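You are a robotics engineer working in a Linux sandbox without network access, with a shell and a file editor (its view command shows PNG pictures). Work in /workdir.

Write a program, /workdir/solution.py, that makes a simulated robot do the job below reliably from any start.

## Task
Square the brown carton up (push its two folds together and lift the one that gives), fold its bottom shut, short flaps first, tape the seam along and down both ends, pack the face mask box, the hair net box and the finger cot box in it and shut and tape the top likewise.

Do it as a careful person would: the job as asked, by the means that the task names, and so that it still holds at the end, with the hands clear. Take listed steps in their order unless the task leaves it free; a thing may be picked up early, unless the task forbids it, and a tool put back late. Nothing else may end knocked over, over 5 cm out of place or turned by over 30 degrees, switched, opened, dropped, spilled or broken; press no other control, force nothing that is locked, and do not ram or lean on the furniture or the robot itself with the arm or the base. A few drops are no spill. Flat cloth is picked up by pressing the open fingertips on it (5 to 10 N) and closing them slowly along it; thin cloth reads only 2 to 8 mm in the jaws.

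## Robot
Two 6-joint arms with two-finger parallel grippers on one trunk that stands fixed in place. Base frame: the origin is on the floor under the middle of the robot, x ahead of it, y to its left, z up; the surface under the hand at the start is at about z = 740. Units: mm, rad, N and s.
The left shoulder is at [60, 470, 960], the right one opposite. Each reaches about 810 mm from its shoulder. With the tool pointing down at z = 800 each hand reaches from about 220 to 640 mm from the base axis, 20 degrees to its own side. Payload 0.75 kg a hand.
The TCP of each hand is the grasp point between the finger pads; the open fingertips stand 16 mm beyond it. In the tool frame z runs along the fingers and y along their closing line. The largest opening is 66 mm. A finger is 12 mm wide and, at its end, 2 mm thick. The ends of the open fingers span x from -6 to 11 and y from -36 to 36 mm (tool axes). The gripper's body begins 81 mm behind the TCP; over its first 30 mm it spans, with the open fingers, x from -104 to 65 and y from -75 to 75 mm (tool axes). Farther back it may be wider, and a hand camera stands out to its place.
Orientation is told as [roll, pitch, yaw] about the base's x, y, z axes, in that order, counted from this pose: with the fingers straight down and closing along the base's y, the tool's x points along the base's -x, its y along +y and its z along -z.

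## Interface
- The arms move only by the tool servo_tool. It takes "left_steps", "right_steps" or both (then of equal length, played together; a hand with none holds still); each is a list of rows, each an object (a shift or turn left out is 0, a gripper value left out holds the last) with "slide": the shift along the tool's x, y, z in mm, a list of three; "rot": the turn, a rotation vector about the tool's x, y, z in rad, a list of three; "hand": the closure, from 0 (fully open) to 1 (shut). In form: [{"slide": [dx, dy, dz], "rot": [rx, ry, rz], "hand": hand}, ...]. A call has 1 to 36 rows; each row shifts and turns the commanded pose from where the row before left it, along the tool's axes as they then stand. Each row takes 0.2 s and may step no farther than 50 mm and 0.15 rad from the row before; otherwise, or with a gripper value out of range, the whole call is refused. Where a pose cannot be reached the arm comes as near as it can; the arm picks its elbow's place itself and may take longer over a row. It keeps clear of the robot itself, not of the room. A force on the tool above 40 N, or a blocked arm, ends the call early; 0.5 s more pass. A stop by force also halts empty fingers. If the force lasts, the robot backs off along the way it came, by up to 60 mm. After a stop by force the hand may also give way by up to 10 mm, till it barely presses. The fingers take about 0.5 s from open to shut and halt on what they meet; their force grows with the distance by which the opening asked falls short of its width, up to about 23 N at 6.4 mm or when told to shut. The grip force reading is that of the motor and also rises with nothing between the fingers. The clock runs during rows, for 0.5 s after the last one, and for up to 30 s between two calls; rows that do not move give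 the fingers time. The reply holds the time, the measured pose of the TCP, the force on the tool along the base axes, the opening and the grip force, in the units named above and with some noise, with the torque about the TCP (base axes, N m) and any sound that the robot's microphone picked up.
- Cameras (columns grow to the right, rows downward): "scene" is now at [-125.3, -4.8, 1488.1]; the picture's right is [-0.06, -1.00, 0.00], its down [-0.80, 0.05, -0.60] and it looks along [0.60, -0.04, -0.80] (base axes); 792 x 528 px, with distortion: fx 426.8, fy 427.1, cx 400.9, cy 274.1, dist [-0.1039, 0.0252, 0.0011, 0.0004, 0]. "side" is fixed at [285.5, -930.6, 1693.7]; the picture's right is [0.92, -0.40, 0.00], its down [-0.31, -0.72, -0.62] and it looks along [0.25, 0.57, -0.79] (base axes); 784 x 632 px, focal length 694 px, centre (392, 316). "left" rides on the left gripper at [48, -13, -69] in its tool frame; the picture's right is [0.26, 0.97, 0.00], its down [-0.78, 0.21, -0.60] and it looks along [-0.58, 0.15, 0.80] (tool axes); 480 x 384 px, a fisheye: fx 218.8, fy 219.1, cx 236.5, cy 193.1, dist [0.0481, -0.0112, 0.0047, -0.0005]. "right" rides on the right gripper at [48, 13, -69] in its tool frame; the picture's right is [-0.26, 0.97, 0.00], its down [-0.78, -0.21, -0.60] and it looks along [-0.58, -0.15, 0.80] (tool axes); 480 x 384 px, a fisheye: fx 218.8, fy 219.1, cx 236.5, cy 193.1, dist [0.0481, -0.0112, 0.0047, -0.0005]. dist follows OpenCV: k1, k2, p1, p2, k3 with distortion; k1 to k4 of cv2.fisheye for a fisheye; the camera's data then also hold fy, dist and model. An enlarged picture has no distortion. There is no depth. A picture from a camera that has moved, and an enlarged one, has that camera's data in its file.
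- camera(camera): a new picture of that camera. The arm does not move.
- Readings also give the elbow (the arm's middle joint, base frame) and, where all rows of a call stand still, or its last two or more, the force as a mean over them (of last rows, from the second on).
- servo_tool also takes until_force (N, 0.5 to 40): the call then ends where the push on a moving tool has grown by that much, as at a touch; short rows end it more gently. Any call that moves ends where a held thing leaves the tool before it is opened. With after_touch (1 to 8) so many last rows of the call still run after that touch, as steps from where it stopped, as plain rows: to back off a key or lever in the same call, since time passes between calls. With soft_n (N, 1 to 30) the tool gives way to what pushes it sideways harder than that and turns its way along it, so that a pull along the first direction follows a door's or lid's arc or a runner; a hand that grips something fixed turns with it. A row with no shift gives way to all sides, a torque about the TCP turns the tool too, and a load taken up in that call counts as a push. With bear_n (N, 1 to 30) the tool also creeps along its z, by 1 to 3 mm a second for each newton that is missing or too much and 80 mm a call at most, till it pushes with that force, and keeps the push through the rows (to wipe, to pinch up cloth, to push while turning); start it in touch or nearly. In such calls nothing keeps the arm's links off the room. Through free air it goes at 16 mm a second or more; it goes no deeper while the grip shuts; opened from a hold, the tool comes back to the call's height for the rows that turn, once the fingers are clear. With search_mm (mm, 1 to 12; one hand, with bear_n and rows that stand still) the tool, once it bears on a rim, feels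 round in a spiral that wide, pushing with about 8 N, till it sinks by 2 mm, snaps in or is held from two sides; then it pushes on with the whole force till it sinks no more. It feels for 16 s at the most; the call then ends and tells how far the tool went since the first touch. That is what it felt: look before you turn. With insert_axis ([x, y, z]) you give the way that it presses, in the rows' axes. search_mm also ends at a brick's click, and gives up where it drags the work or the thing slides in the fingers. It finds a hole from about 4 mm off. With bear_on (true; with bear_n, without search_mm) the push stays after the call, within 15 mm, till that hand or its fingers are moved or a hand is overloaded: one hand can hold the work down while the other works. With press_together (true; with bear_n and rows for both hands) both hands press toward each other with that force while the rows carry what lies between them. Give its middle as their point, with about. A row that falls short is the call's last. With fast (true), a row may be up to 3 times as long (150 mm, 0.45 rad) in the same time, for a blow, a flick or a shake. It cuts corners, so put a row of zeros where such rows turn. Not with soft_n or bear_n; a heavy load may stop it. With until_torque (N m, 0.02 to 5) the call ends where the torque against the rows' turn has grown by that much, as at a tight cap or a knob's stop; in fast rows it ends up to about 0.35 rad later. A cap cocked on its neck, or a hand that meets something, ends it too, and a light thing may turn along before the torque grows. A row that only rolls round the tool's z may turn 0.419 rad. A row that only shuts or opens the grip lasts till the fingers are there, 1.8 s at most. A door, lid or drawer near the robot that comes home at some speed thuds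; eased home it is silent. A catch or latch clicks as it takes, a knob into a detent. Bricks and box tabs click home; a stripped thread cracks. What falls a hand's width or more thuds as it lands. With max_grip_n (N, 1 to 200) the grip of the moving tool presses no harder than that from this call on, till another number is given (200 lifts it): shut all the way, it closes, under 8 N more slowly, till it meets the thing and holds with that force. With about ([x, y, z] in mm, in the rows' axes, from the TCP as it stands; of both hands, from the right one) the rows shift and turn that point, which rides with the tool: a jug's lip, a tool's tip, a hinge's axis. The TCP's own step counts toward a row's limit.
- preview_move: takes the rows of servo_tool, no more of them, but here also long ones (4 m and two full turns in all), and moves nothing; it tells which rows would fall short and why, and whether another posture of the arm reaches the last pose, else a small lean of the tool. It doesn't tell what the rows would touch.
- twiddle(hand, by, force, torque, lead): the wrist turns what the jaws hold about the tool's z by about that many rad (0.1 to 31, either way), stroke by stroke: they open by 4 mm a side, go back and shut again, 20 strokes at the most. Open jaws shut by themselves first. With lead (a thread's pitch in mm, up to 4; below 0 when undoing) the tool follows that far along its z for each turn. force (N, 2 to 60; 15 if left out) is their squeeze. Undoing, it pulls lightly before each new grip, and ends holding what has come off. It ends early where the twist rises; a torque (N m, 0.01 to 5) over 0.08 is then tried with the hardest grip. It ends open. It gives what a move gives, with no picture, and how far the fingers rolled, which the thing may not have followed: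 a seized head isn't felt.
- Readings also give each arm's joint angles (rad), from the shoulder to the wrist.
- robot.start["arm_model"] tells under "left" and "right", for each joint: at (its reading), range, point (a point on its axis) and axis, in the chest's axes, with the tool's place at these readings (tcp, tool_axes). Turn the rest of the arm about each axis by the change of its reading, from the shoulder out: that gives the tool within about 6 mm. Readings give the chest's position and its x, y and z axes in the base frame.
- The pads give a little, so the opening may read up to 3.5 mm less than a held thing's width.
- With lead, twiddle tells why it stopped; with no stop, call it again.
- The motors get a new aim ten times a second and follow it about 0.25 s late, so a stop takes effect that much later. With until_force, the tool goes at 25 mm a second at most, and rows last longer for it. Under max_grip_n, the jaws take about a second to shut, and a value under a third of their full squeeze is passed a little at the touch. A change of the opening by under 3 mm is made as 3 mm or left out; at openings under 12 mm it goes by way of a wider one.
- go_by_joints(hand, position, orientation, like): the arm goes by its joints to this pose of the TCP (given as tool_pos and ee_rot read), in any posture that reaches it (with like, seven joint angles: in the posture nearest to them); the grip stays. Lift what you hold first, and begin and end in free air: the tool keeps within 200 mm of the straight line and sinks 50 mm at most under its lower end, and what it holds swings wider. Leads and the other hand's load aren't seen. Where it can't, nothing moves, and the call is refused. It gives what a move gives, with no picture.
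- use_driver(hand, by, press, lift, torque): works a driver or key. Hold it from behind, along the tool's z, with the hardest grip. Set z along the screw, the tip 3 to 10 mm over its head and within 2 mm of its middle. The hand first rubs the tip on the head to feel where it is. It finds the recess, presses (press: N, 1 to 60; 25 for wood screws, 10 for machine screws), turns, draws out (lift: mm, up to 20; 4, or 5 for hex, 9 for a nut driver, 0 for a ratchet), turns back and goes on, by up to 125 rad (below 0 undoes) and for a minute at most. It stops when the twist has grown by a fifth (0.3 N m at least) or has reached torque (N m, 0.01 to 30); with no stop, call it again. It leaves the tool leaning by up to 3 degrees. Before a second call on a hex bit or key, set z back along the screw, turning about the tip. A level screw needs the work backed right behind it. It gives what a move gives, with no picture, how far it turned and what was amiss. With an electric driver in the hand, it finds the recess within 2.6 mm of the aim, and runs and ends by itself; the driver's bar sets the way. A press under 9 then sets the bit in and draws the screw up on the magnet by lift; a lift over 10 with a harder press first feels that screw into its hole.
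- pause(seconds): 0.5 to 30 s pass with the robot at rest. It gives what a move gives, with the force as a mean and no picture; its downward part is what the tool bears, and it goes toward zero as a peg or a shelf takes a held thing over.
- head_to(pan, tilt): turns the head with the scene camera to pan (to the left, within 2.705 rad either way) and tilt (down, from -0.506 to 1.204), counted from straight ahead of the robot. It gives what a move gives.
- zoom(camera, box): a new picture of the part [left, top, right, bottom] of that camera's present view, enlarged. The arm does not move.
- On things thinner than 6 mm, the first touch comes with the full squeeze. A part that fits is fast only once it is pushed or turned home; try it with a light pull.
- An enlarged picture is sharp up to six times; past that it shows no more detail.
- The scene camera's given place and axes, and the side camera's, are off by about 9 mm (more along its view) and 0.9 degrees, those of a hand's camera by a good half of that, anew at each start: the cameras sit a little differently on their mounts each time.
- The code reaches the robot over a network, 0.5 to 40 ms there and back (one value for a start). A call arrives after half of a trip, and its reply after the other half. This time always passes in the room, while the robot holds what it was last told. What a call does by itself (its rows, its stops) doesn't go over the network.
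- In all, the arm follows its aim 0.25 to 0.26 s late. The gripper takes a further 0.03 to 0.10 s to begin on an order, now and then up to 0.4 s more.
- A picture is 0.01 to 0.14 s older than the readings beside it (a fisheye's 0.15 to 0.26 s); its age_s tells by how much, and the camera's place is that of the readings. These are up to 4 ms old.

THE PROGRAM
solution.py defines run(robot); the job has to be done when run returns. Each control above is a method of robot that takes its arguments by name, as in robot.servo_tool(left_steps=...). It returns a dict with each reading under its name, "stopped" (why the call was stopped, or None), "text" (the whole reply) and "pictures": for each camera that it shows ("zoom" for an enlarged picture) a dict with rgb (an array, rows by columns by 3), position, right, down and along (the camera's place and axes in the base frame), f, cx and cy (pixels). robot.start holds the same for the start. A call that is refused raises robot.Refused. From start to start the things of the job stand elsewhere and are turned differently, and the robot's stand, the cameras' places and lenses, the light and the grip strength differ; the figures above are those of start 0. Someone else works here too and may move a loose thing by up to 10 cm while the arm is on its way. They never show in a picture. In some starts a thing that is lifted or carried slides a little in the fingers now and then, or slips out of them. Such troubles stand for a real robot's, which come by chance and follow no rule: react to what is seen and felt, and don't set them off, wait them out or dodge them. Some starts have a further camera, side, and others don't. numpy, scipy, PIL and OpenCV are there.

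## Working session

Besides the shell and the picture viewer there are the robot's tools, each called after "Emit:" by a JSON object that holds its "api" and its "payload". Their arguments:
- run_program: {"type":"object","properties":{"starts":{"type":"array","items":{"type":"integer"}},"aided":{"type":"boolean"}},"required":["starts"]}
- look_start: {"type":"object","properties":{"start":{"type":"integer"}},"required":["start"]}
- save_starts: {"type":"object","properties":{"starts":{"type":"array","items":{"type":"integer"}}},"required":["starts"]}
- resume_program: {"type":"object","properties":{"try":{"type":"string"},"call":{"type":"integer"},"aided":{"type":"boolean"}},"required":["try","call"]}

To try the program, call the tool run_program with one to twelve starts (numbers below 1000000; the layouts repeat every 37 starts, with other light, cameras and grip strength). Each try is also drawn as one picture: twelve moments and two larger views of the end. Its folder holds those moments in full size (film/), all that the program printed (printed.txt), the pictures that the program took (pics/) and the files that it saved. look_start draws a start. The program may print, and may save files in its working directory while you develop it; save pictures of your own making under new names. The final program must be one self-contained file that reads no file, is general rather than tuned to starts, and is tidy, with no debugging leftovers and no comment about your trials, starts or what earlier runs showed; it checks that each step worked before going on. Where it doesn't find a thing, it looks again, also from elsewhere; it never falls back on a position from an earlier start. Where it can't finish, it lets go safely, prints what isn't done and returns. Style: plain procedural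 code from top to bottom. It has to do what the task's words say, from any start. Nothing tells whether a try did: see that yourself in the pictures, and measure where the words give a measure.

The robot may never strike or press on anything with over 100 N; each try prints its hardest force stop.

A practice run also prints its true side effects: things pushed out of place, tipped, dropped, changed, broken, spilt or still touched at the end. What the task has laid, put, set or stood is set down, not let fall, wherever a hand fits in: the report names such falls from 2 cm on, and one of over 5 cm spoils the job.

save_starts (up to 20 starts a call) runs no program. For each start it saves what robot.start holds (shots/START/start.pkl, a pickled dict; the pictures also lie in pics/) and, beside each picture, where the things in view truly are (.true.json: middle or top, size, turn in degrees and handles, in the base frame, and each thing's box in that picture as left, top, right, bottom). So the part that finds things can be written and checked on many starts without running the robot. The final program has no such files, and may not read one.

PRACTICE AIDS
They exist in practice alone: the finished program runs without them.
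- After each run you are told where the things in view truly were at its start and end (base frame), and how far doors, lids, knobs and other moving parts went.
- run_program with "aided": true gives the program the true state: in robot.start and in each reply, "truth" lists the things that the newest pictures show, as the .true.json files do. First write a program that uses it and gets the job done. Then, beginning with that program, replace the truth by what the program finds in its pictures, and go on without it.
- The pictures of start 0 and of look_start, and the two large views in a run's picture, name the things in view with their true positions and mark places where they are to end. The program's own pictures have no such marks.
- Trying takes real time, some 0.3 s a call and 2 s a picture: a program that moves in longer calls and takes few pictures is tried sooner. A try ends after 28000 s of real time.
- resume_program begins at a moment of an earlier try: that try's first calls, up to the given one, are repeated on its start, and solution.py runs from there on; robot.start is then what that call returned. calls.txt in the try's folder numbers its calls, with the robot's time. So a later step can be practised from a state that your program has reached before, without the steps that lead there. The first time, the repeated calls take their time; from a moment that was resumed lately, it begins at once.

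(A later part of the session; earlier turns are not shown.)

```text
truly, at the start (base frame, mm): face mask box middle [392.0, 54.0, 765.0], turned 93.0 degrees; brown carton inside top [469.0, -238.0, 828.0], turned -108.0 degrees; hair net box middle [480.0, 58.0, 763.0], turned 93.0 degrees; finger cot box middle [566.0, 62.0, 761.0], turned 93.0 degrees; brown carton left bottom flap middle [436.0, -191.0, 749.0], turned to 0.0 degrees (shut 90.0, open 0.0); brown carton front bottom flap middle [422.0, -223.0, 742.0], turned to 0.0 degrees (shut 90.0, open 0.0); brown carton back bottom flap middle [369.0, -384.0, 752.0], turned to 0.0 degrees (shut 90.0, open 0.0); brown carton left wall middle [522.0, -218.0, 749.0], turned to 2.0 degrees (shut 90.0, open 0.0); order tray middle [480.0, 58.0, 745.0], turned 93.0 degrees; brown carton right bottom flap middle [362.0, -419.0, 745.0], turned to -0.0 degrees (shut 90.0, open 0.0); brown carton back wall middle [459.0, -413.0, 752.0], turned to 178.0 degrees (shut 90.0, open 0.0); brown carton right wall middle [448.0, -447.0, 745.0], turned to 2.0 degrees (shut 90.0, open 0.0); brown carton left top flap middle [607.0, -246.0, 749.0], turned to 0.0 degrees (shut 90.0, open 0.0); brown carton front top flap middle [600.0, -281.0, 742.0], turned to 0.0 degrees (shut 90.0, open 0.0); brown carton back top flap middle [548.0, -442.0, 752.0], turned to 0.0 degrees (shut 90.0, open 0.0); brown carton right top flap middle [533.0, -475.0, 745.0], turned to -0.0 degrees (shut 90.0, open 0.0)
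truly, at the end (base frame, mm): brown carton middle [458.0, -171.0, 792.0], turned -68.0 degrees; face mask box middle [360.0, -154.0, 768.0], turned 112.0 degrees; brown carton inside top [377.0, -204.0, 748.0], turned -68.0 degrees; hair net box middle [362.0, -154.0, 808.0], turned 111.0 degrees; finger cot box middle [404.0, -264.0, 764.0], turned -68.0 degrees; red tape gun middle [436.0, -689.0, 769.0], turned 0.0 degrees; brown carton right top flap middle [407.0, -280.0, 839.0], turned to 89.9 degrees (shut 90.0, open 0.0); brown carton right wall middle [424.0, -320.0, 792.0], turned to 87.7 degrees (shut 90.0, open 0.0); brown carton back top flap middle [339.0, -226.0, 843.0], turned to 90.2 degrees (shut 90.0, open 0.0); brown carton back wall middle [299.0, -242.0, 792.0], turned to 92.3 degrees (shut 90.0, open 0.0); brown carton right bottom flap middle [406.0, -280.0, 745.0], turned to 89.7 degrees (shut 90.0, open 0.0); brown carton front top flap middle [418.0, -187.0, 843.0], turned to 90.2 degrees (shut 90.0, open 0.0)
truly, parts that move: brown carton left bottom flap turns from 90 (shut) to 0 (open) degrees: 0 at the start, 0 to 103.2 on the way, 89.7 at the end; brown carton front bottom flap turns from 90 (shut) to 0 (open) degrees: 0 at the start, -1.6 to 90.3 on the way, 90 at the end; brown carton back bottom flap turns from 90 (shut) to 0 (open) degrees: 0 at the start, -2 to 90.3 on the way, 90 at the end; brown carton left wall turns from 90 (shut) to 0 (open) degrees: 2 at the start, 2 to 115.1 on the way, 87.7 at the end; brown carton right bottom flap turns from 90 (shut) to 0 (open) degrees: -0 at the start, -0 to 115.9 on the way, 89.7 at the end; brown carton back wall turns from 90 (shut) to 0 (open) degrees: 178 at the start,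 64.9 to 178 on the way, 92.3 at the end; brown carton right wall turns from 90 (shut) to 0 (open) degrees: 2 at the start, 2 to 115.1 on the way, 87.7 at the end; brown carton left top flap turns from 90 (shut) to 0 (open) degrees: 0 at the start, 0 to 94.9 on the way, 89.9 at the end
The carton is packed and taped shut.

start 154: the program ran to its end; ended at 1153 s after 721 calls; force stops 0; side effects: none; picture: runs/096_start154/film.png
truly, at the start (base frame, mm): brown carton middle [366.0, -172.0, 742.0], turned -79.0 degrees; face mask box middle [350.0, 175.0, 765.0], turned 66.0 degrees; brown carton inside top [322.0, -181.0, 828.0], turned -79.0 degrees; hair net box middle [431.0, 139.0, 763.0], turned 66.0 degrees; finger cot box middle [509.0, 104.0, 761.0], turned 66.0 degrees; brown carton back wall middle [400.0, -339.0, 752.0], turned to 178.0 degrees (shut 90.0, open 0.0); brown carton back top flap middle [492.0, -320.0, 752.0], turned to 0.0 degrees (shut 90.0, open 0.0); brown carton right wall middle [407.0, -373.0, 745.0], turned to 2.0 degrees (shut 90.0, open 0.0); brown carton back bottom flap middle [308.0, -357.0, 752.0], turned to 0.0 degrees (shut 90.0, open 0.0); brown carton right top flap middle [495.0, -355.0, 745.0], turned to -0.0 degrees (shut 90.0, open 0.0); brown carton right bottom flap middle [318.0, -391.0, 745.0], turned to -0.0 degrees (shut 90.0, open 0.0); brown carton front top flap middle [458.0, -154.0, 742.0], turned to 0.0 degrees (shut 90.0, open 0.0); brown carton left wall middle [359.0, -138.0, 749.0], turned to 2.0 degrees (shut 90.0, open 0.0); brown carton left top flap middle [447.0, -120.0, 749.0], turned to 0.0 degrees (shut 90.0, open 0.0); brown carton front bottom flap middle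 [274.0, -191.0, 742.0], turned to 0.0 degrees (shut 90.0, open 0.0); brown carton left bottom flap middle [271.0, -156.0, 749.0], turned to 0.0 degrees (shut 90.0, open 0.0)
truly, at the end (base frame, mm): brown carton middle [457.0, -155.0, 792.0], turned -68.0 degrees; face mask box middle [360.0, -138.0, 768.0], turned 112.0 degrees; brown carton inside top [376.0, -188.0, 748.0], turned -68.0 degrees; hair net box middle [359.0, -139.0, 808.0], turned 112.0 degrees; finger cot box middle [401.0, -246.0, 764.0], turned -68.0 degrees; red tape gun middle [409.0, -578.0, 769.0], turned -12.0 degrees; brown carton right top flap middle [406.0, -264.0, 839.0], turned to 89.9 degrees (shut 90.0, open 0.0); brown carton right wall middle [423.0, -304.0, 792.0], turned to 87.7 degrees (shut 90.0, open 0.0); brown carton back top flap middle [338.0, -210.0, 843.0], turned to 90.2 degrees (shut 90.0, open 0.0); brown carton back wall middle [298.0, -226.0, 792.0], turned to 92.3 degrees (shut 90.0, open 0.0); brown carton right bottom flap middle [406.0, -264.0, 745.0], turned to 89.7 degrees (shut 90.0, open 0.0)
truly, parts that move: brown carton back wall turns from 90 (shut) to 0 (open) degrees: 178 at the start, 64.1 to 178 on the way, 92.3 at the end; brown carton back top flap turns from 90 (shut) to 0 (open) degrees: 0 at the start, -0.7 to 90.3 on the way, 90.2 at the end; brown carton right wall turns from 90 (shut) to 0 (open) degrees: 2 at the start, 2 to 115.9 on the way, 87.7 at the end; brown carton back bottom flap turns from 90 (shut) to 0 (open) degrees: 0 at the start, -1.1 to 90.3 on the way, 90 at the end; brown carton right top flap turns from 90 (shut) to 0 (open) degrees: -0 at the start, -0 to 111.1 on the way, 89.9 at the end; brown carton right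 bottom flap turns from 90 (shut) to 0 (open) degrees: -0 at the start, -0 to 112.3 on the way, 89.7 at the end; brown carton front top flap turns from 90 (shut) to 0 (open) degrees: 0 at the start, -1.4 to 90.3 on the way, 90.2 at the end; brown carton left wall turns from 90 (shut) to 0 (open) degrees: 2 at the start, 2 to 115.9 on the way, 87.7 at the end
The carton is packed and taped shut.

start 155: the program ran to its end; ended at 1145 s after 712 calls; force stops 0; side effects: none; picture: runs/096_start155/film.png
truly, at the start (base frame, mm): brown carton middle [353.0, -185.0, 742.0], turned -90.0 degrees; face mask box middle [533.0, 77.0, 765.0], turned -101.0 degrees; brown carton inside top [308.0, -185.0, 828.0], turned -90.0 degrees; hair net box middle [447.0, 94.0, 763.0], turned -101.0 degrees; finger cot box middle [363.0, 110.0, 761.0], turned -101.0 degrees; brown carton back wall middle [353.0, -355.0, 752.0], turned to 178.0 degrees (shut 90.0, open 0.0); brown carton left wall middle [353.0, -150.0, 749.0], turned to 2.0 degrees (shut 90.0, open 0.0); brown carton back bottom flap middle [259.0, -355.0, 752.0], turned to 0.0 degrees (shut 90.0, open 0.0); brown carton front bottom flap middle [259.0, -185.0, 742.0], turned to 0.0 degrees (shut 90.0, open 0.0); brown carton left bottom flap middle [263.0, -150.0, 749.0], turned to 0.0 degrees (shut 90.0, open 0.0); order tray middle [447.0, 94.0, 745.0], turned -101.0 degrees; brown carton right wall middle [353.0, -390.0, 745.0], turned to 2.0 degrees (shut 90.0, open 0.0); brown carton back top flap middle [447.0, -355.0, 752.0], turned to 0.0 degrees (shut 90.0, open 0.0); brown carton front top flap middle [447.0, -185.0, 742.0], turned to 0.0 degrees (shut 90.0, open 0.0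); brown carton left top flap middle [443.0, -150.0, 749.0], turned to 0.0 degrees (shut 90.0, open 0.0); brown carton right bottom flap middle [263.0, -390.0, 745.0], turned to -0.0 degrees (shut 90.0, open 0.0)
truly, at the end (base frame, mm): brown carton middle [454.0, -186.0, 792.0], turned -70.0 degrees; face mask box middle [356.0, -170.0, 768.0], turned -71.0 degrees; brown carton inside top [373.0, -215.0, 748.0], turned -70.0 degrees; hair net box middle [356.0, -169.0, 808.0], turned -71.0 degrees; finger cot box middle [395.0, -276.0, 764.0], turned 110.0 degrees; red tape gun middle [364.0, -599.0, 769.0], turned 0.0 degrees; brown carton right top flap middle [400.0, -293.0, 839.0], turned to 89.9 degrees (shut 90.0, open 0.0); brown carton right wall middle [416.0, -333.0, 792.0], turned to 87.7 degrees (shut 90.0, open 0.0); brown carton back top flap middle [334.0, -237.0, 843.0], turned to 90.2 degrees (shut 90.0, open 0.0); brown carton back wall middle [294.0, -252.0, 792.0], turned to 92.3 degrees (shut 90.0, open 0.0); brown carton right bottom flap middle [400.0, -293.0, 745.0], turned to 89.7 degrees (shut 90.0, open 0.0); brown carton front top flap middle [414.0, -200.0, 843.0], turned to 90.2 degrees (shut 90.0, open 0.0)
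truly, parts that move: brown carton back wall turns from 90 (shut) to 0 (open) degrees: 178 at the start, 64.6 to 178 on the way, 92.3 at the end; brown carton left wall turns from 90 (shut) to 0 (open) degrees: 2 at the start, 2 to 115.4 on the way, 87.7 at the end; brown carton back bottom flap turns from 90 (shut) to 0 (open) degrees: 0 at the start, -1.1 to 90.3 on the way, 90 at the end; brown carton front bottom flap turns from 90 (shut) to 0 (open) degrees: 0 at the start, -1.3 to 90.3 on the way, 90 at the end; brown carton left bottom flap turns from 90 (shut) to 0 (open) degrees: 0 at the start, 0 to 103.9 on the way, 89.7 at the end; brown carton right wall turns from 90 (shut) to 0 (open) degrees: 2 at the start, 2 to 115.4 on the way, 87.7 at the end; brown carton back top flap turns from 90 (shut) to 0 (open) degrees: 0 at the start, -0.9 to 90.3 on the way, 90.2 at the end; brown carton front top flap turns from 90 (shut) to 0 (open) degrees: 0 at the start, -1.4 to 90.3 on the way, 90.2 at the end
The carton is packed and taped shut.

start 156: the program ran to its end; ended at 1134 s after 698 calls; force stops 0; side effects: none; picture: runs/096_start156/film.png
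truly, at the start (base frame, mm): brown carton middle [418.0, -107.0, 742.0], turned -96.0 degrees; face mask box middle [572.0, 128.0, 765.0], turned -93.0 degrees; brown carton inside top [373.0, -103.0, 828.0], turned -96.0 degrees; hair net box middle [484.0, 133.0, 763.0], turned -93.0 degrees; finger cot box middle [398.0, 138.0, 761.0], turned -93.0 degrees; brown carton front bottom flap middle [324.0, -98.0, 742.0], turned to 0.0 degrees (shut 90.0, open 0.0); brown carton left bottom flap middle [331.0, -64.0, 749.0], turned to 0.0 degrees (shut 90.0, open 0.0); brown carton back bottom flap middle [308.0, -267.0, 752.0], turned to 0.0 degrees (shut 90.0, open 0.0); order tray middle [484.0, 133.0, 745.0], turned -93.0 degrees; brown carton left wall middle [421.0, -72.0, 749.0], turned to 2.0 degrees (shut 90.0, open 0.0); brown carton back wall middle [401.0, -276.0, 752.0], turned to 178.0 degrees (shut 90.0, open 0.0); brown carton left top flap middle [510.0, -81.0, 749.0], turned to 0.0 degrees (shut 90.0, open 0.0); brown carton front top flap middle [511.0, -116.0, 742.0], turned to 0.0 degrees (shut 90.0, open 0.0); brown carton back top flap middle [495.0, -285.0, 752.0], turned to 0.0 degrees (shut 90.0, open 0.0)
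truly, at the end (base frame, mm): brown carton middle [453.0, -164.0, 792.0], turned -70.0 degrees; face mask box middle [358.0, -146.0, 768.0], turned -71.0 degrees; hair net box middle [357.0, -149.0, 808.0], turned -70.0 degrees; finger cot box middle [395.0, -257.0, 764.0], turned 110.0 degrees; red tape gun middle [429.0, -490.0, 769.0], turned 0.0 degrees; brown carton right top flap middle [398.0, -272.0, 839.0], turned to 89.9 degrees (shut 90.0, open 0.0); brown carton right wall middle [415.0, -312.0, 792.0], turned to 87.7 degrees (shut 90.0, open 0.0); brown carton back top flap middle [333.0, -215.0, 843.0], turned to 90.2 degrees (shut 90.0, open 0.0); brown carton back wall middle [292.0, -230.0, 792.0], turned to 92.3 degrees (shut 90.0, open 0.0)
truly, parts that move: brown carton front bottom flap turns from 90 (shut) to 0 (open) degrees: 0 at the start, -1.2 to 90.3 on the way, 90 at the end; brown carton left bottom flap turns from 90 (shut) to 0 (open) degrees: 0 at the start, 0 to 100.6 on the way, 89.7 at the end; brown carton back bottom flap turns from 90 (shut) to 0 (open) degrees: 0 at the start, -1.6 to 90.3 on the way, 90 at the end; brown carton left wall turns from 90 (shut) to 0 (open) degrees: 2 at the start, 2 to 113.8 on the way, 87.7 at the end; brown carton back wall turns from 90 (shut) to 0 (open) degrees: 178 at the start, 66.2 to 178 on the way, 92.3 at the end; brown carton left top flap turns from 90 (shut) to 0 (open) degrees: 0 at the start, 0 to 97.1 on the way, 89.9 at the end; brown carton front top flap turns from 90 (shut) to 0 (open) degrees: 0 at the start, -1.3 to 90.3 on the way, 90.2 at the end; brown carton back top flap turns from 90 (shut) to 0 (open) degrees: 0 at the start, -0.8 to 90.3 on the way, 90.2 at the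 end
The carton is packed and taped shut.

start 157: the program ran to its end; ended at 1209 s after 759 calls; force stops 0; side effects: none; picture: runs/096_start157/film.png
truly, at the start (base frame, mm): brown carton middle [353.0, -135.0, 742.0], turned -90.0 degrees; face mask box middle [252.0, 187.0, 765.0], turned 87.0 degrees; brown carton inside top [308.0, -135.0, 828.0], turned -90.0 degrees; hair net box middle [340.0, 183.0, 763.0], turned 87.0 degrees; finger cot box middle [426.0, 179.0, 761.0], turned 87.0 degrees; order tray middle [340.0, 183.0, 745.0], turned 87.0 degrees; brown carton left bottom flap middle [263.0, -100.0, 749.0], turned to 0.0 degrees (shut 90.0, open 0.0); brown carton front bottom flap middle [259.0, -135.0, 742.0], turned to 0.0 degrees (shut 90.0, open 0.0); brown carton left wall middle [353.0, -100.0, 749.0], turned to 2.0 degrees (shut 90.0, open 0.0); brown carton back bottom flap middle [259.0, -305.0, 752.0], turned to 0.0 degrees (shut 90.0, open 0.0); brown carton back wall middle [353.0, -305.0, 752.0], turned to 178.0 degrees (shut 90.0, open 0.0); brown carton left top flap middle [443.0, -100.0, 749.0], turned to 0.0 degrees (shut 90.0, open 0.0); brown carton front top flap middle [447.0, -135.0, 742.0], turned to 0.0 degrees (shut 90.0, open 0.0); brown carton back top flap middle [447.0, -305.0, 752.0], turned to 0.0 degrees (shut 90.0, open 0.0)
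truly, at the end (base frame, mm): brown carton middle [451.0, -163.0, 792.0], turned -69.0 degrees; face mask box middle [354.0, -146.0, 768.0], turned 111.0 degrees; brown carton inside top [370.0, -195.0, 748.0], turned -69.0 degrees; hair net box middle [351.0, -150.0, 808.0], turned 110.0 degrees; finger cot box middle [391.0, -253.0, 764.0], turned -69.0 degrees; red tape gun middle [361.0, -549.0, 769.0], turned 0.0 degrees; brown carton right top flap middle [398.0, -272.0, 839.0], turned to 89.9 degrees (shut 90.0, open 0.0); brown carton right wall middle [415.0, -311.0, 792.0], turned to 87.7 degrees (shut 90.0, open 0.0); brown carton back top flap middle [332.0, -216.0, 843.0], turned to 90.2 degrees (shut 90.0, open 0.0); brown carton back wall middle [291.0, -232.0, 792.0], turned to 92.3 degrees (shut 90.0, open 0.0)
truly, parts that move: brown carton left bottom flap turns from 90 (shut) to 0 (open) degrees: 0 at the start, 0 to 97.3 on the way, 89.7 at the end; brown carton front bottom flap turns from 90 (shut) to 0 (open) degrees: 0 at the start, -1.5 to 90.3 on the way, 90 at the end; brown carton left wall turns from 90 (shut) to 0 (open) degrees: 2 at the start, 2 to 114.5 on the way, 87.7 at the end; brown carton back bottom flap turns from 90 (shut) to 0 (open) degrees: 0 at the start, -1.4 to 90.3 on the way, 90 at the end; brown carton back wall turns from 90 (shut) to 0 (open) degrees: 178 at the start, 65.5 to 178 on the way, 92.3 at the end; brown carton left top flap turns from 90 (shut) to 0 (open) degrees: 0 at the start, 0 to 97 on the way, 89.9 at the end; brown carton front top flap turns from 90 (shut) to 0 (open) degrees: 0 at the start, -0.7 to 90.3 on the way, 90.2 at the end; brown carton back top flap turns from 90 (shut) to 0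 (open) degrees: 0 at the start, -0.8 to 90.3 on the way, 90.2 at the end
The carton is packed and taped shut.

start 158: the program ran to its end; ended at 1282 s after 759 calls; force stops 0; side effects: none; picture: runs/096_start158/film.png
truly, at the start (base frame, mm): brown carton middle [424.0, -278.0, 742.0], turned -39.0 degrees; face mask box middle [378.0, 15.0, 765.0], turned 95.0 degrees; brown carton inside top [396.0, -313.0, 828.0], turned -39.0 degrees; hair net box middle [465.0, 22.0, 763.0], turned 95.0 degrees; finger cot box middle [551.0, 29.0, 761.0], turned 95.0 degrees; brown carton left bottom flap middle [340.0, -326.0, 749.0], turned to 0.0 degrees (shut 90.0, open 0.0); brown carton front bottom flap middle [364.0, -351.0, 742.0], turned to 0.0 degrees (shut 90.0, open 0.0); brown carton left wall middle [397.0, -256.0, 749.0], turned to 2.0 degrees (shut 90.0, open 0.0); order tray middle [465.0, 22.0, 745.0], turned 95.0 degrees; brown carton left top flap middle [454.0, -187.0, 749.0], turned to 0.0 degrees (shut 90.0, open 0.0); brown carton front top flap middle [483.0, -206.0, 742.0], turned to 0.0 degrees (shut 90.0, open 0.0); brown carton back bottom flap middle [496.0, -459.0, 752.0], turned to 0.0 degrees (shut 90.0, open 0.0); brown carton back wall middle [555.0, -386.0, 752.0], turned to 178.0 degrees (shut 90.0, open 0.0); brown carton back top flap middle [615.0, -314.0, 752.0], turned to 0.0 degrees (shut 90.0, open 0.0); red tape gun middle [448.0, -650.0, 769.0], turned 9.0 degrees
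truly, at the end (base frame, mm): brown carton middle [447.0, -207.0, 792.0], turned -72.0 degrees; face mask box middle [350.0, -187.0, 768.0], turned 108.0 degrees; brown carton inside top [364.0, -234.0, 748.0], turned -72.0 degrees; hair net box middle [349.0, -187.0, 808.0], turned 108.0 degrees; finger cot box middle [384.0, -295.0, 764.0], turned -71.0 degrees; red tape gun middle [438.0, -653.0, 769.0], turned 8.0 degrees; brown carton right top flap middle [389.0, -313.0, 839.0], turned to 89.9 degrees (shut 90.0, open 0.0); brown carton right wall middle [404.0, -353.0, 792.0], turned to 87.7 degrees (shut 90.0, open 0.0); brown carton back top flap middle [325.0, -254.0, 843.0], turned to 90.2 degrees (shut 90.0, open 0.0); brown carton back wall middle [284.0, -268.0, 792.0], turned to 92.3 degrees (shut 90.0, open 0.0); brown carton front top flap middle [406.0, -221.0, 843.0], turned to 90.2 degrees (shut 90.0, open 0.0)
truly, parts that move: brown carton left bottom flap turns from 90 (shut) to 0 (open) degrees: 0 at the start, 0 to 97.2 on the way, 89.7 at the end; brown carton front bottom flap turns from 90 (shut) to 0 (open) degrees: 0 at the start, -1.8 to 90.3 on the way, 90 at the end; brown carton left wall turns from 90 (shut) to 0 (open) degrees: 2 at the start, 2 to 114.9 on the way, 87.7 at the end; brown carton left top flap turns from 90 (shut) to 0 (open) degrees: 0 at the start, 0 to 94.7 on the way, 89.9 at the end; brown carton front top flap turns from 90 (shut) to 0 (open) degrees: 0 at the start, -1 to 90.3 on the way, 90.2 at the end; brown carton back bottom flap turns from 90 (shut) to 0 (open) degrees: 0 at the start, -1 to 90.3 on the way, 90 at the end; brown carton back wall turns from 90 (shut) to 0 (open) degrees: 178 at the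 start, 65.1 to 178 on the way, 92.3 at the end; brown carton back top flap turns from 90 (shut) to 0 (open) degrees: 0 at the start, -0.4 to 90.3 on the way, 90.2 at the end
The carton is packed and taped shut.

start 159: the program ran to its end; ended at 1194 s after 749 calls; force stops 0; side effects: none; picture: runs/096_start159/film.png
truly, at the start (base frame, mm): brown carton middle [353.0, -135.0, 742.0], turned -90.0 degrees; face mask box middle [528.0, 151.0, 765.0], turned -90.0 degrees; brown carton inside top [308.0, -135.0, 828.0], turned -90.0 degrees; hair net box middle [440.0, 151.0, 763.0], turned -90.0 degrees; finger cot box middle [354.0, 151.0, 761.0], turned -90.0 degrees; order tray middle [440.0, 151.0, 745.0], turned -90.0 degrees; brown carton left wall middle [353.0, -100.0, 749.0], turned to 2.0 degrees (shut 90.0, open 0.0); brown carton front top flap middle [447.0, -135.0, 742.0], turned to 0.0 degrees (shut 90.0, open 0.0); brown carton left top flap middle [443.0, -100.0, 749.0], turned to 0.0 degrees (shut 90.0, open 0.0); brown carton back wall middle [353.0, -305.0, 752.0], turned to 178.0 degrees (shut 90.0, open 0.0); brown carton back top flap middle [447.0, -305.0, 752.0], turned to 0.0 degrees (shut 90.0, open 0.0); brown carton front bottom flap middle [259.0, -135.0, 742.0], turned to 0.0 degrees (shut 90.0, open 0.0); brown carton left bottom flap middle [263.0, -100.0, 749.0], turned to 0.0 degrees (shut 90.0, open 0.0); brown carton back bottom flap middle [259.0, -305.0, 752.0], turned to 0.0 degrees (shut 90.0, open 0.0); red tape gun middle [373.0, -550.0, 769.0], turned 0.0 degrees
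truly, at the end (base frame, mm): brown carton middle [459.0, -168.0, 792.0], turned -70.0 degrees; face mask box middle [361.0, -149.0, 768.0], turned -70.0 degrees; brown carton inside top [377.0, -198.0, 748.0], turned -70.0 degrees; hair net box middle [361.0, -149.0, 808.0], turned -70.0 degrees; finger cot box middle [400.0, -257.0, 764.0], turned 110.0 degrees; red tape gun middle [362.0, -552.0, 769.0], turned 0.0 degrees; brown carton right top flap middle [405.0, -275.0, 839.0], turned to 89.9 degrees (shut 90.0, open 0.0); brown carton right wall middle [421.0, -315.0, 792.0], turned to 87.7 degrees (shut 90.0, open 0.0); brown carton back top flap middle [339.0, -219.0, 843.0], turned to 90.2 degrees (shut 90.0, open 0.0); brown carton back wall middle [298.0, -234.0, 792.0], turned to 92.3 degrees (shut 90.0, open 0.0)
truly, parts that move: brown carton left wall turns from 90 (shut) to 0 (open) degrees: 2 at the start, 2 to 114.4 on the way, 87.7 at the end; brown carton front top flap turns from 90 (shut) to 0 (open) degrees: 0 at the start, -0.8 to 90.3 on the way, 90.2 at the end; brown carton left top flap turns from 90 (shut) to 0 (open) degrees: 0 at the start, 0 to 94.8 on the way, 89.9 at the end; brown carton back wall turns from 90 (shut) to 0 (open) degrees: 178 at the start, 65.6 to 178 on the way, 92.3 at the end; brown carton back top flap turns from 90 (shut) to 0 (open) degrees: 0 at the start, -0.8 to 90.3 on the way, 90.2 at the end; brown carton front bottom flap turns from 90 (shut) to 0 (open) degrees: 0 at the start, -1.5 to 90.3 on the way, 90 at the end; brown carton left bottom flap turns from 90 (shut) to 0 (open) degrees: 0 at the start, 0 to 97.6 on the way, 89.7 at the end; brown carton back bottom flap turns from 90 (shut)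 to 0 (open) degrees: 0 at the start, -1.1 to 90.3 on the way, 90 at the end
The carton is packed and taped shut.

start 160: the program ran to its end; ended at 772 s after 487 calls; force stops 0; side effects: none; picture: runs/096_start160/film.png
truly, at the start (base frame, mm): face mask box middle [462.0, 65.0, 765.0], turned 110.0 degrees; brown carton inside top [506.0, -188.0, 828.0], turned -103.0 degrees; hair net box middle [544.0, 95.0, 763.0], turned 110.0 degrees; finger cot box middle [625.0, 125.0, 761.0], turned 110.0 degrees; brown carton back bottom flap middle [421.0, -343.0, 752.0], turned to 0.0 degrees (shut 90.0, open 0.0); brown carton front bottom flap middle [458.0, -177.0, 742.0], turned to 0.0 degrees (shut 90.0, open 0.0); brown carton right bottom flap middle [417.0, -378.0, 745.0], turned to -0.0 degrees (shut 90.0, open 0.0); brown carton left bottom flap middle [469.0, -144.0, 749.0], turned to 0.0 degrees (shut 90.0, open 0.0); brown carton back wall middle [512.0, -363.0, 752.0], turned to 178.0 degrees (shut 90.0, open 0.0); brown carton left wall middle [557.0, -163.0, 749.0], turned to 2.0 degrees (shut 90.0, open 0.0); brown carton back top flap middle [604.0, -384.0, 752.0], turned to 0.0 degrees (shut 90.0, open 0.0); brown carton front top flap middle [641.0, -218.0, 742.0], turned to 0.0 degrees (shut 90.0, open 0.0); brown carton left top flap middle [645.0, -183.0, 749.0], turned to 0.0 degrees (shut 90.0, open 0.0); order tray middle [544.0, 95.0, 745.0], turned 110.0 degrees; red tape gun middle [530.0, -577.0, 769.0], turned 26.0 degrees
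truly, at the end (base frame, mm): brown carton middle [455.0, -148.0, 792.0], turned -66.0 degrees; face mask box middle [415.0, 198.0, 761.0], turned -180.0 degrees; brown carton inside top [376.0, -184.0, 748.0], turned -66.0 degrees; hair net box middle [544.0, 95.0, 763.0], turned 110.0 degrees; finger cot box middle [625.0, 125.0, 761.0], turned 110.0 degrees; brown carton right top flap middle [427.0, -298.0, 882.0], turned to 0.0 degrees (shut 90.0, open 0.0); red tape gun middle [503.0, -579.0, 769.0], turned 2.0 degrees; brown carton back top flap middle [299.0, -225.0, 886.0], turned to 0.2 degrees (shut 90.0, open 0.0); brown carton right wall middle [427.0, -298.0, 792.0], turned to 87.7 degrees (shut 90.0, open 0.0); brown carton back wall middle [299.0, -225.0, 792.0], turned to 92.3 degrees (shut 90.0, open 0.0); brown carton right bottom flap middle [408.0, -259.0, 746.0], turned to 89.9 degrees (shut 90.0, open 0.0)
truly, parts that move: brown carton back bottom flap turns from 90 (shut) to 0 (open) degrees: 0 at the start, -2.1 to 90.3 on the way, 90.1 at the end; brown carton front bottom flap turns from 90 (shut) to 0 (open) degrees: 0 at the start, -1.2 to 90.3 on the way, 90.1 at the end; brown carton right bottom flap turns from 90 (shut) to 0 (open) degrees: -0 at the start, -0 to 112.8 on the way, 89.9 at the end; brown carton left bottom flap turns from 90 (shut) to 0 (open) degrees: 0 at the start, 0 to 105.5 on the way, 89.9 at the end; brown carton back wall turns from 90 (shut) to 0 (open) degrees: 178 at the start, 63.2 to 178 on the way, 92.3 at the end; brown carton left wall turns from 90 (shut) to 0 (open) degrees: 2 at the start, 2 to 116.8 on the way, 87.7 at the end; brown carton back top flap turns from 90 (shut) to 0 (open) degrees: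 0 at the start, 0 to 2 on the way, 0.2 at the end; brown carton front top flap turns from 90 (shut) to 0 (open) degrees: 0 at the start, -0.9 to 2.1 on the way, 1.1 at the end
Once more, because a move was refused: it found no way there; nothing moved
Once more, because a move was refused: it found no way there; nothing moved
Once more, because a move was refused: it found no way there; nothing moved
Once more, because a move was refused: it found no way there; nothing moved
Once more, because a move was refused: it found no way there; nothing moved
Stopped, because a move was refused: it found no way there; nothing moved
Not done: packing the face mask box, packing the hair net box, packing the finger cot box, folding its top shut, taping its top, taking the hands away

start 161: the program ran to its end; ended at 1221 s after 757 calls; force stops 0; side effects: none; picture: runs/096_start161/film.png
truly, at the start (base frame, mm): face mask box middle [474.0, 146.0, 765.0], turned -100.0 degrees; brown carton inside top [412.0, -187.0, 828.0], turned -69.0 degrees; hair net box middle [387.0, 162.0, 763.0], turned -100.0 degrees; finger cot box middle [303.0, 178.0, 761.0], turned -100.0 degrees; brown carton left bottom flap middle [357.0, -171.0, 749.0], turned to 0.0 degrees (shut 90.0, open 0.0); brown carton front bottom flap middle [367.0, -205.0, 742.0], turned to 0.0 degrees (shut 90.0, open 0.0); brown carton left wall middle [441.0, -138.0, 749.0], turned to 2.0 degrees (shut 90.0, open 0.0); order tray middle [387.0, 162.0, 745.0], turned -100.0 degrees; brown carton left top flap middle [525.0, -105.0, 749.0], turned to 0.0 degrees (shut 90.0, open 0.0); brown carton front top flap middle [541.0, -137.0, 742.0], turned to 0.0 degrees (shut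 90.0, open 0.0); brown carton back bottom flap middle [429.0, -363.0, 752.0], turned to 0.0 degrees (shut 90.0, open 0.0); brown carton back wall middle [516.0, -329.0, 752.0], turned to 178.0 degrees (shut 90.0, open 0.0); brown carton right bottom flap middle [445.0, -395.0, 745.0], turned to -0.0 degrees (shut 90.0, open 0.0); brown carton right wall middle [529.0, -362.0, 745.0], turned to 2.0 degrees (shut 90.0, open 0.0); brown carton back top flap middle [603.0, -295.0, 752.0], turned to 0.0 degrees (shut 90.0, open 0.0); brown carton right top flap middle [613.0, -329.0, 745.0], turned to -0.0 degrees (shut 90.0, open 0.0)
truly, at the end (base frame, mm): brown carton middle [454.0, -152.0, 792.0], turned -68.0 degrees; face mask box middle [357.0, -136.0, 768.0], turned -68.0 degrees; brown carton inside top [374.0, -185.0, 748.0], turned -68.0 degrees; hair net box middle [358.0, -137.0, 808.0], turned -68.0 degrees; finger cot box middle [400.0, -242.0, 764.0], turned 112.0 degrees; red tape gun middle [395.0, -570.0, 769.0], turned 1.0 degrees; brown carton right top flap middle [403.0, -262.0, 839.0], turned to 89.9 degrees (shut 90.0, open 0.0); brown carton right wall middle [421.0, -301.0, 792.0], turned to 87.7 degrees (shut 90.0, open 0.0); brown carton back top flap middle [336.0, -208.0, 843.0], turned to 90.2 degrees (shut 90.0, open 0.0); brown carton back wall middle [296.0, -224.0, 792.0], turned to 92.3 degrees (shut 90.0, open 0.0); brown carton right bottom flap middle [403.0, -262.0, 745.0], turned to 89.7 degrees (shut 90.0, open 0.0)
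truly, parts that move: brown carton left bottom flap turns from 90 (shut) to 0 (open) degrees: 0 at the start, 0 to 97.2 on the way, 89.7 at the end; brown carton front bottom flap turns from 90 (shut) to 0 (open) degrees: 0 at the start, -1.5 to 90.3 on the way, 90 at the end; brown carton left wall turns from 90 (shut) to 0 (open) degrees: 2 at the start, 2 to 115.2 on the way, 87.7 at the end; brown carton left top flap turns from 90 (shut) to 0 (open) degrees: 0 at the start, 0 to 92.6 on the way, 89.9 at the end; brown carton front top flap turns from 90 (shut) to 0 (open) degrees: 0 at the start, -1.6 to 90.3 on the way, 90.2 at the end; brown carton back bottom flap turns from 90 (shut) to 0 (open) degrees: 0 at the start, -1.5 to 90.3 on the way, 90 at the end; brown carton back wall turns from 90 (shut) to 0 (open) degrees: 178 at the start, 64.8 to 178 on the way, 92.3 at the end; brown carton right bottom flap turns from 90 (shut) to 0 (open) degrees: -0 at the start, -0 to 114 on the way, 89.7 at the end
Once more, because the carton does not open
The carton is packed and taped shut.
```

```bash
cd /workdir; ls runs/096_start160; tail -45 runs/096_start160/calls.txt | cut -c1-330
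```

```text
calls.txt
film
film.png
pics
printed.txt
solution.py
437 720.0 s servo_tool
438 721.1 s servo_tool
439 722.8 s servo_tool
440 723.8 s servo_tool
441 725.5 s servo_tool
442 727.3 s servo_tool
443 728.6 s servo_tool
444 730.4 s servo_tool
445 731.2 s servo_tool
446 731.2 s zoom
447 731.3 s zoom
448 732.3 s servo_tool
449 734.0 s servo_tool
450 734.8 s servo_tool
451 734.8 s zoom
452 734.9 s zoom
453 735.9 s servo_tool
454 737.6 s servo_tool
455 738.4 s servo_tool
456 738.4 s zoom
457 738.5 s zoom
458 739.5 s servo_tool
459 741.3 s servo_tool
460 742.0 s servo_tool
461 742.0 s zoom
462 742.2 s zoom
463 743.1 s servo_tool
464 744.9 s servo_tool
465 745.6 s servo_tool
466 745.6 s zoom
467 745.8 s zoom
468 746.7 s servo_tool
469 748.5 s servo_tool
470 750.3 s servo_tool
471 752.0 s servo_tool
472 758.1 s servo_tool
473 759.2 s servo_tool
474 761.2 s servo_tool
475 762.1 s servo_tool
476 763.2 s servo_tool
477 764.8 s servo_tool
478 766.4 s servo_tool
479 767.5 s go_by_joints
480 770.9 s servo_tool
481 771.6 s go_by_joints
```

View /workdir/runs/096_start160/film.png

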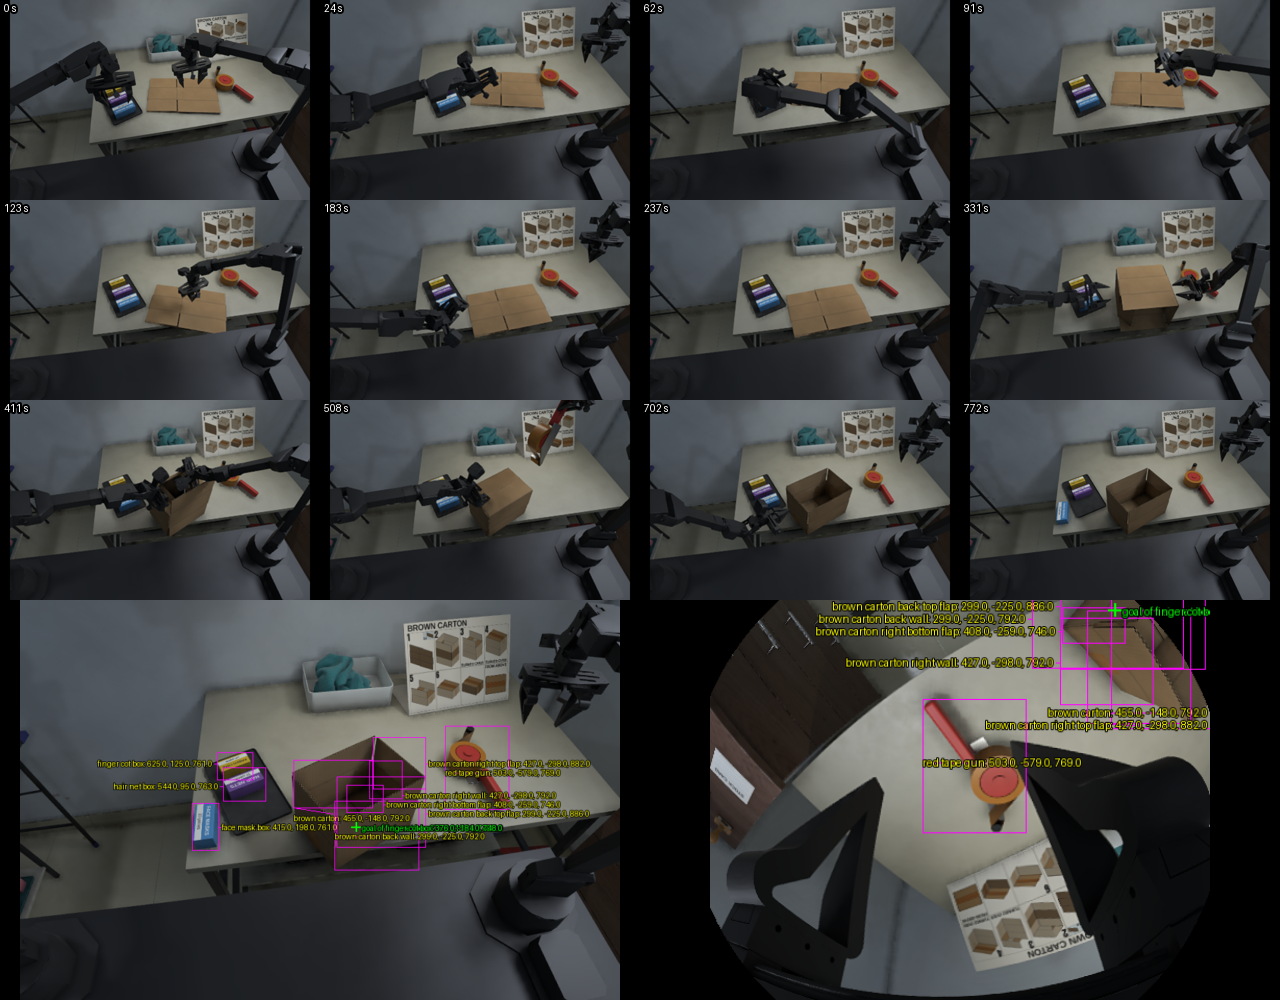

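```bash
cd /workdir; ./mk.sh dev/t1.py; cat dev/dbg.py | head -120; tail -30 dev/t1.py
```

```text
import pickle, os, warnings
warnings.simplefilter('ignore')
LOG = []
np.set_printoptions(suppress=True, linewidth=200)
CAL = {11: {'left': ([-2.5, 3.5, 3.8, -.6, .4, 0], [-.76, .08, -.77, 1.17, 2.25, 2.62]), 'right': ([.3, .1, -8, -.1, .2, -.1], [-.15, -.21, .19, .71, -.04, -4.69])},
       36: {'left': ([5, -.9, -1.4, -.1, -.5, .1], [.33, .66, -.87, -.75, .37, -.86]), 'right': ([2.5, 4.1, -8.2, 0, -.4, 0], [.53, -.33, .62, -.02, -1.82, 2.93])},
       33: {'left': ([.4, 1.7, -4.4, .1, -.7, -.1], [-1.18, -.37, -.09, 3.51, .57, -.05]), 'right': ([-3, 5.2, 3.2, .6, -.2, .1], [2.34, -.94, 1.34, -5.34, -2.64, 1.6])}}


def force(hand):
    return np.array(S['last'][hand + '_wrist_force'], float)


def use_cal(n):
    for h in HANDS:
        S['mount'][h], S['bias'][h] = vec(*CAL[n][h][0]), np.radians(CAL[n][h][1])
        resync(h)


def log_reply(r):
    S['n'] = S.get('n', 0) + 1
    LOG.append(({k: v for k, v in r.items() if k != 'pictures'}, None, pickle.dumps({k: v for k, v in S.items() if k not in ('robot', 'last', 'pics', 'truth', 'picture', 'known')})))
    if 'truth' in r:
        S['truth'] = r['truth']
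        S.setdefault('known', {}).update({t['name']: t for t in r['truth']})
    for x in r.get('text', '').split('\n'):
        if 'out of reach' in x:
            say('REACH', S['n'], x[:5], x[x.find('(row'):][:70])
    if r.get('stopped'):
        say('STOP', S['n'], r['stopped'])
    for k in r:
        if 'heard' in k or 'short' in k:
            say('[%s]' % (r[k] if k == 'heard' else k))


def snap(cam, box=None):
    r = take(S['robot'].camera(camera=cam) if box is None else S['robot'].zoom(camera=cam, box=[int(v) for v in box]))
    return r['pictures'][cam if box is None else 'zoom']


def truth(name=None):
    t = {x['name'].replace('brown carton ', ''): x for x in S.get('truth') or S['robot'].start.get('truth', [])}
    return t if name is None else t.get(name)


def angles():
    t = truth()
    return ' '.join('%s=%.0f' % (''.join(w[0] for w in n.split()[:2]), x['now']) for n, x in sorted(t.items()) if 'now' in x)


def st(tag, hands=HANDS):
    out = '%d %s' % (S.get('n', 0), tag)
    for h in hands:
        p, R = pose(h)
        out += ' | %s p%s e%s r%.1f F%s w%.0f' % (h[0], np.round(p).astype(int), np.round(p - aim(h)[0]).astype(int), np.degrees(np.linalg.norm(rotv(R @ aim(h)[1].T))), np.round(force(h)).astype(int), width(h))
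    say(' '.join(out.split()).replace('[ ', '['))


def save_log():
    pickle.dump(LOG, open('log.pkl', 'wb')); open('notes.txt', 'w').write('\n'.join(SAID) + '\n')


def view(c, half=170, cam='side'):
    if 'cam_' + cam not in S:
        S['cam_' + cam] = {k: v for k, v in (S['robot'].start.get('pictures', {}).get(cam) or snap(cam)).items() if k != 'rgb'}
    u = project(S['cam_' + cam], c)
    return snap(cam, [max(0, u[0] - half), max(0, u[1] - half * 0.8), min(784, u[0] + half), min(632 if cam == 'side' else 528, u[1] + half * 0.8)])


def restore(robot):
    import base64
    S.update(pickle.loads(base64.b64decode(STATE)))
    S['robot'], S['last'] = robot, robot.start
    if 'left_tool_pos' not in robot.start:
        S['last'] = pickle.loads(base64.b64decode(LAST))


LAST_STAGE, PATCH = 99, ''


def resume(robot):
    if 'STATE' in globals():
        restore(robot)
        exec(PATCH)
    S['first'] = S.get('stage', -1) + 1


def skipped(k):
    if not S['first'] <= k <= LAST_STAGE:
        return True
    say(S.get('n', 0), 'MARK', k)
    S['stage'] = k


def fail_note(why):
    import traceback
    say(S.get('n'), 'FAILED', why)
    if not isinstance(why, Failed):
        say('FAILED', ''.join(traceback.format_exc().splitlines(True)[-7:]))



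def true_carton():
    """Centre, axes (left to right, front to back, top to bottom), shear, flap angles from the truth."""
    t = truth()
    shear = next(t[n]['now'] if n != 'back wall' else 180 - t[n]['now'] for n in ('left wall', 'right wall', 'back wall') if n in t)
    d = vec(math.cos(math.radians(shear)), math.sin(math.radians(shear)), 0)
    A, B = [], []
    for name, along, mid, half in (('front', X, -d * 85, 51), ('right', d, X * 120, 47), ('back', -X, d * 85, 51), ('left', -d, -X * 120, 47)):
        mid = mid + np.cross(along, Z) * 1.75
        if name + ' wall' in t:
            A.append(mid); B.append(t[name + ' wall']['centre'])
        for end, s in (('top', -1), ('bottom', 1)):
            if '%s %s flap' % (name, end) in t:
                A.append(mid + Z * s * half); B.append(t['%s %s flap' % (name, end)]['pivot'])
    A, B = np.array(A), np.array(B, float)
    R = Rotation.align_vectors(B - B.mean(0), A - A.mean(0))[0].as_matrix()
    return B.mean(0) - R @ A.mean(0), R, shear

    steps = [('finding the things', prepare, [()] * 2),
             ('squaring the carton up', square, [(10, 17), (8.5, 20), (11.5, 19), (10, 22)]),
             ('standing it bottom up', stand_up, [()] * 3),
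             ('folding its bottom shut', shut, [(BOTTOM_UP, True)] * 3),
             ('taping its bottom', tape, [(BOTTOM_UP, 'rest', aside) for aside in (-2, 6, -10, -2)]),
             ('turning it upright', flip, [()] * 3),
             *[('packing the %s box' % name, pack, [(name,)] * 6) for name in BOXES],
             ('folding its top shut', shut, [(UPRIGHT, False)] * 3),
             ('taping its top', tape, [(UPRIGHT, 'home', aside) for aside in (3, 11, -5, 3)]),
             ('taking the hands away', withdraw, [HANDS] * 2)]
    for k, (_, action, tries) in enumerate(steps):
        if skipped(k): continue
        try:
            retried(action, tries)
        except Exception as why:
            print('Stopped, because', why); fail_note(why)
            let_go()
            print('Not done:', ', '.join(name for name, _, _ in steps[k:]))
            return
    print('The carton is packed and taped shut.')


debug_run = run


def run(robot):
    try:
        debug_run(robot)
    finally:
        save_log()
```

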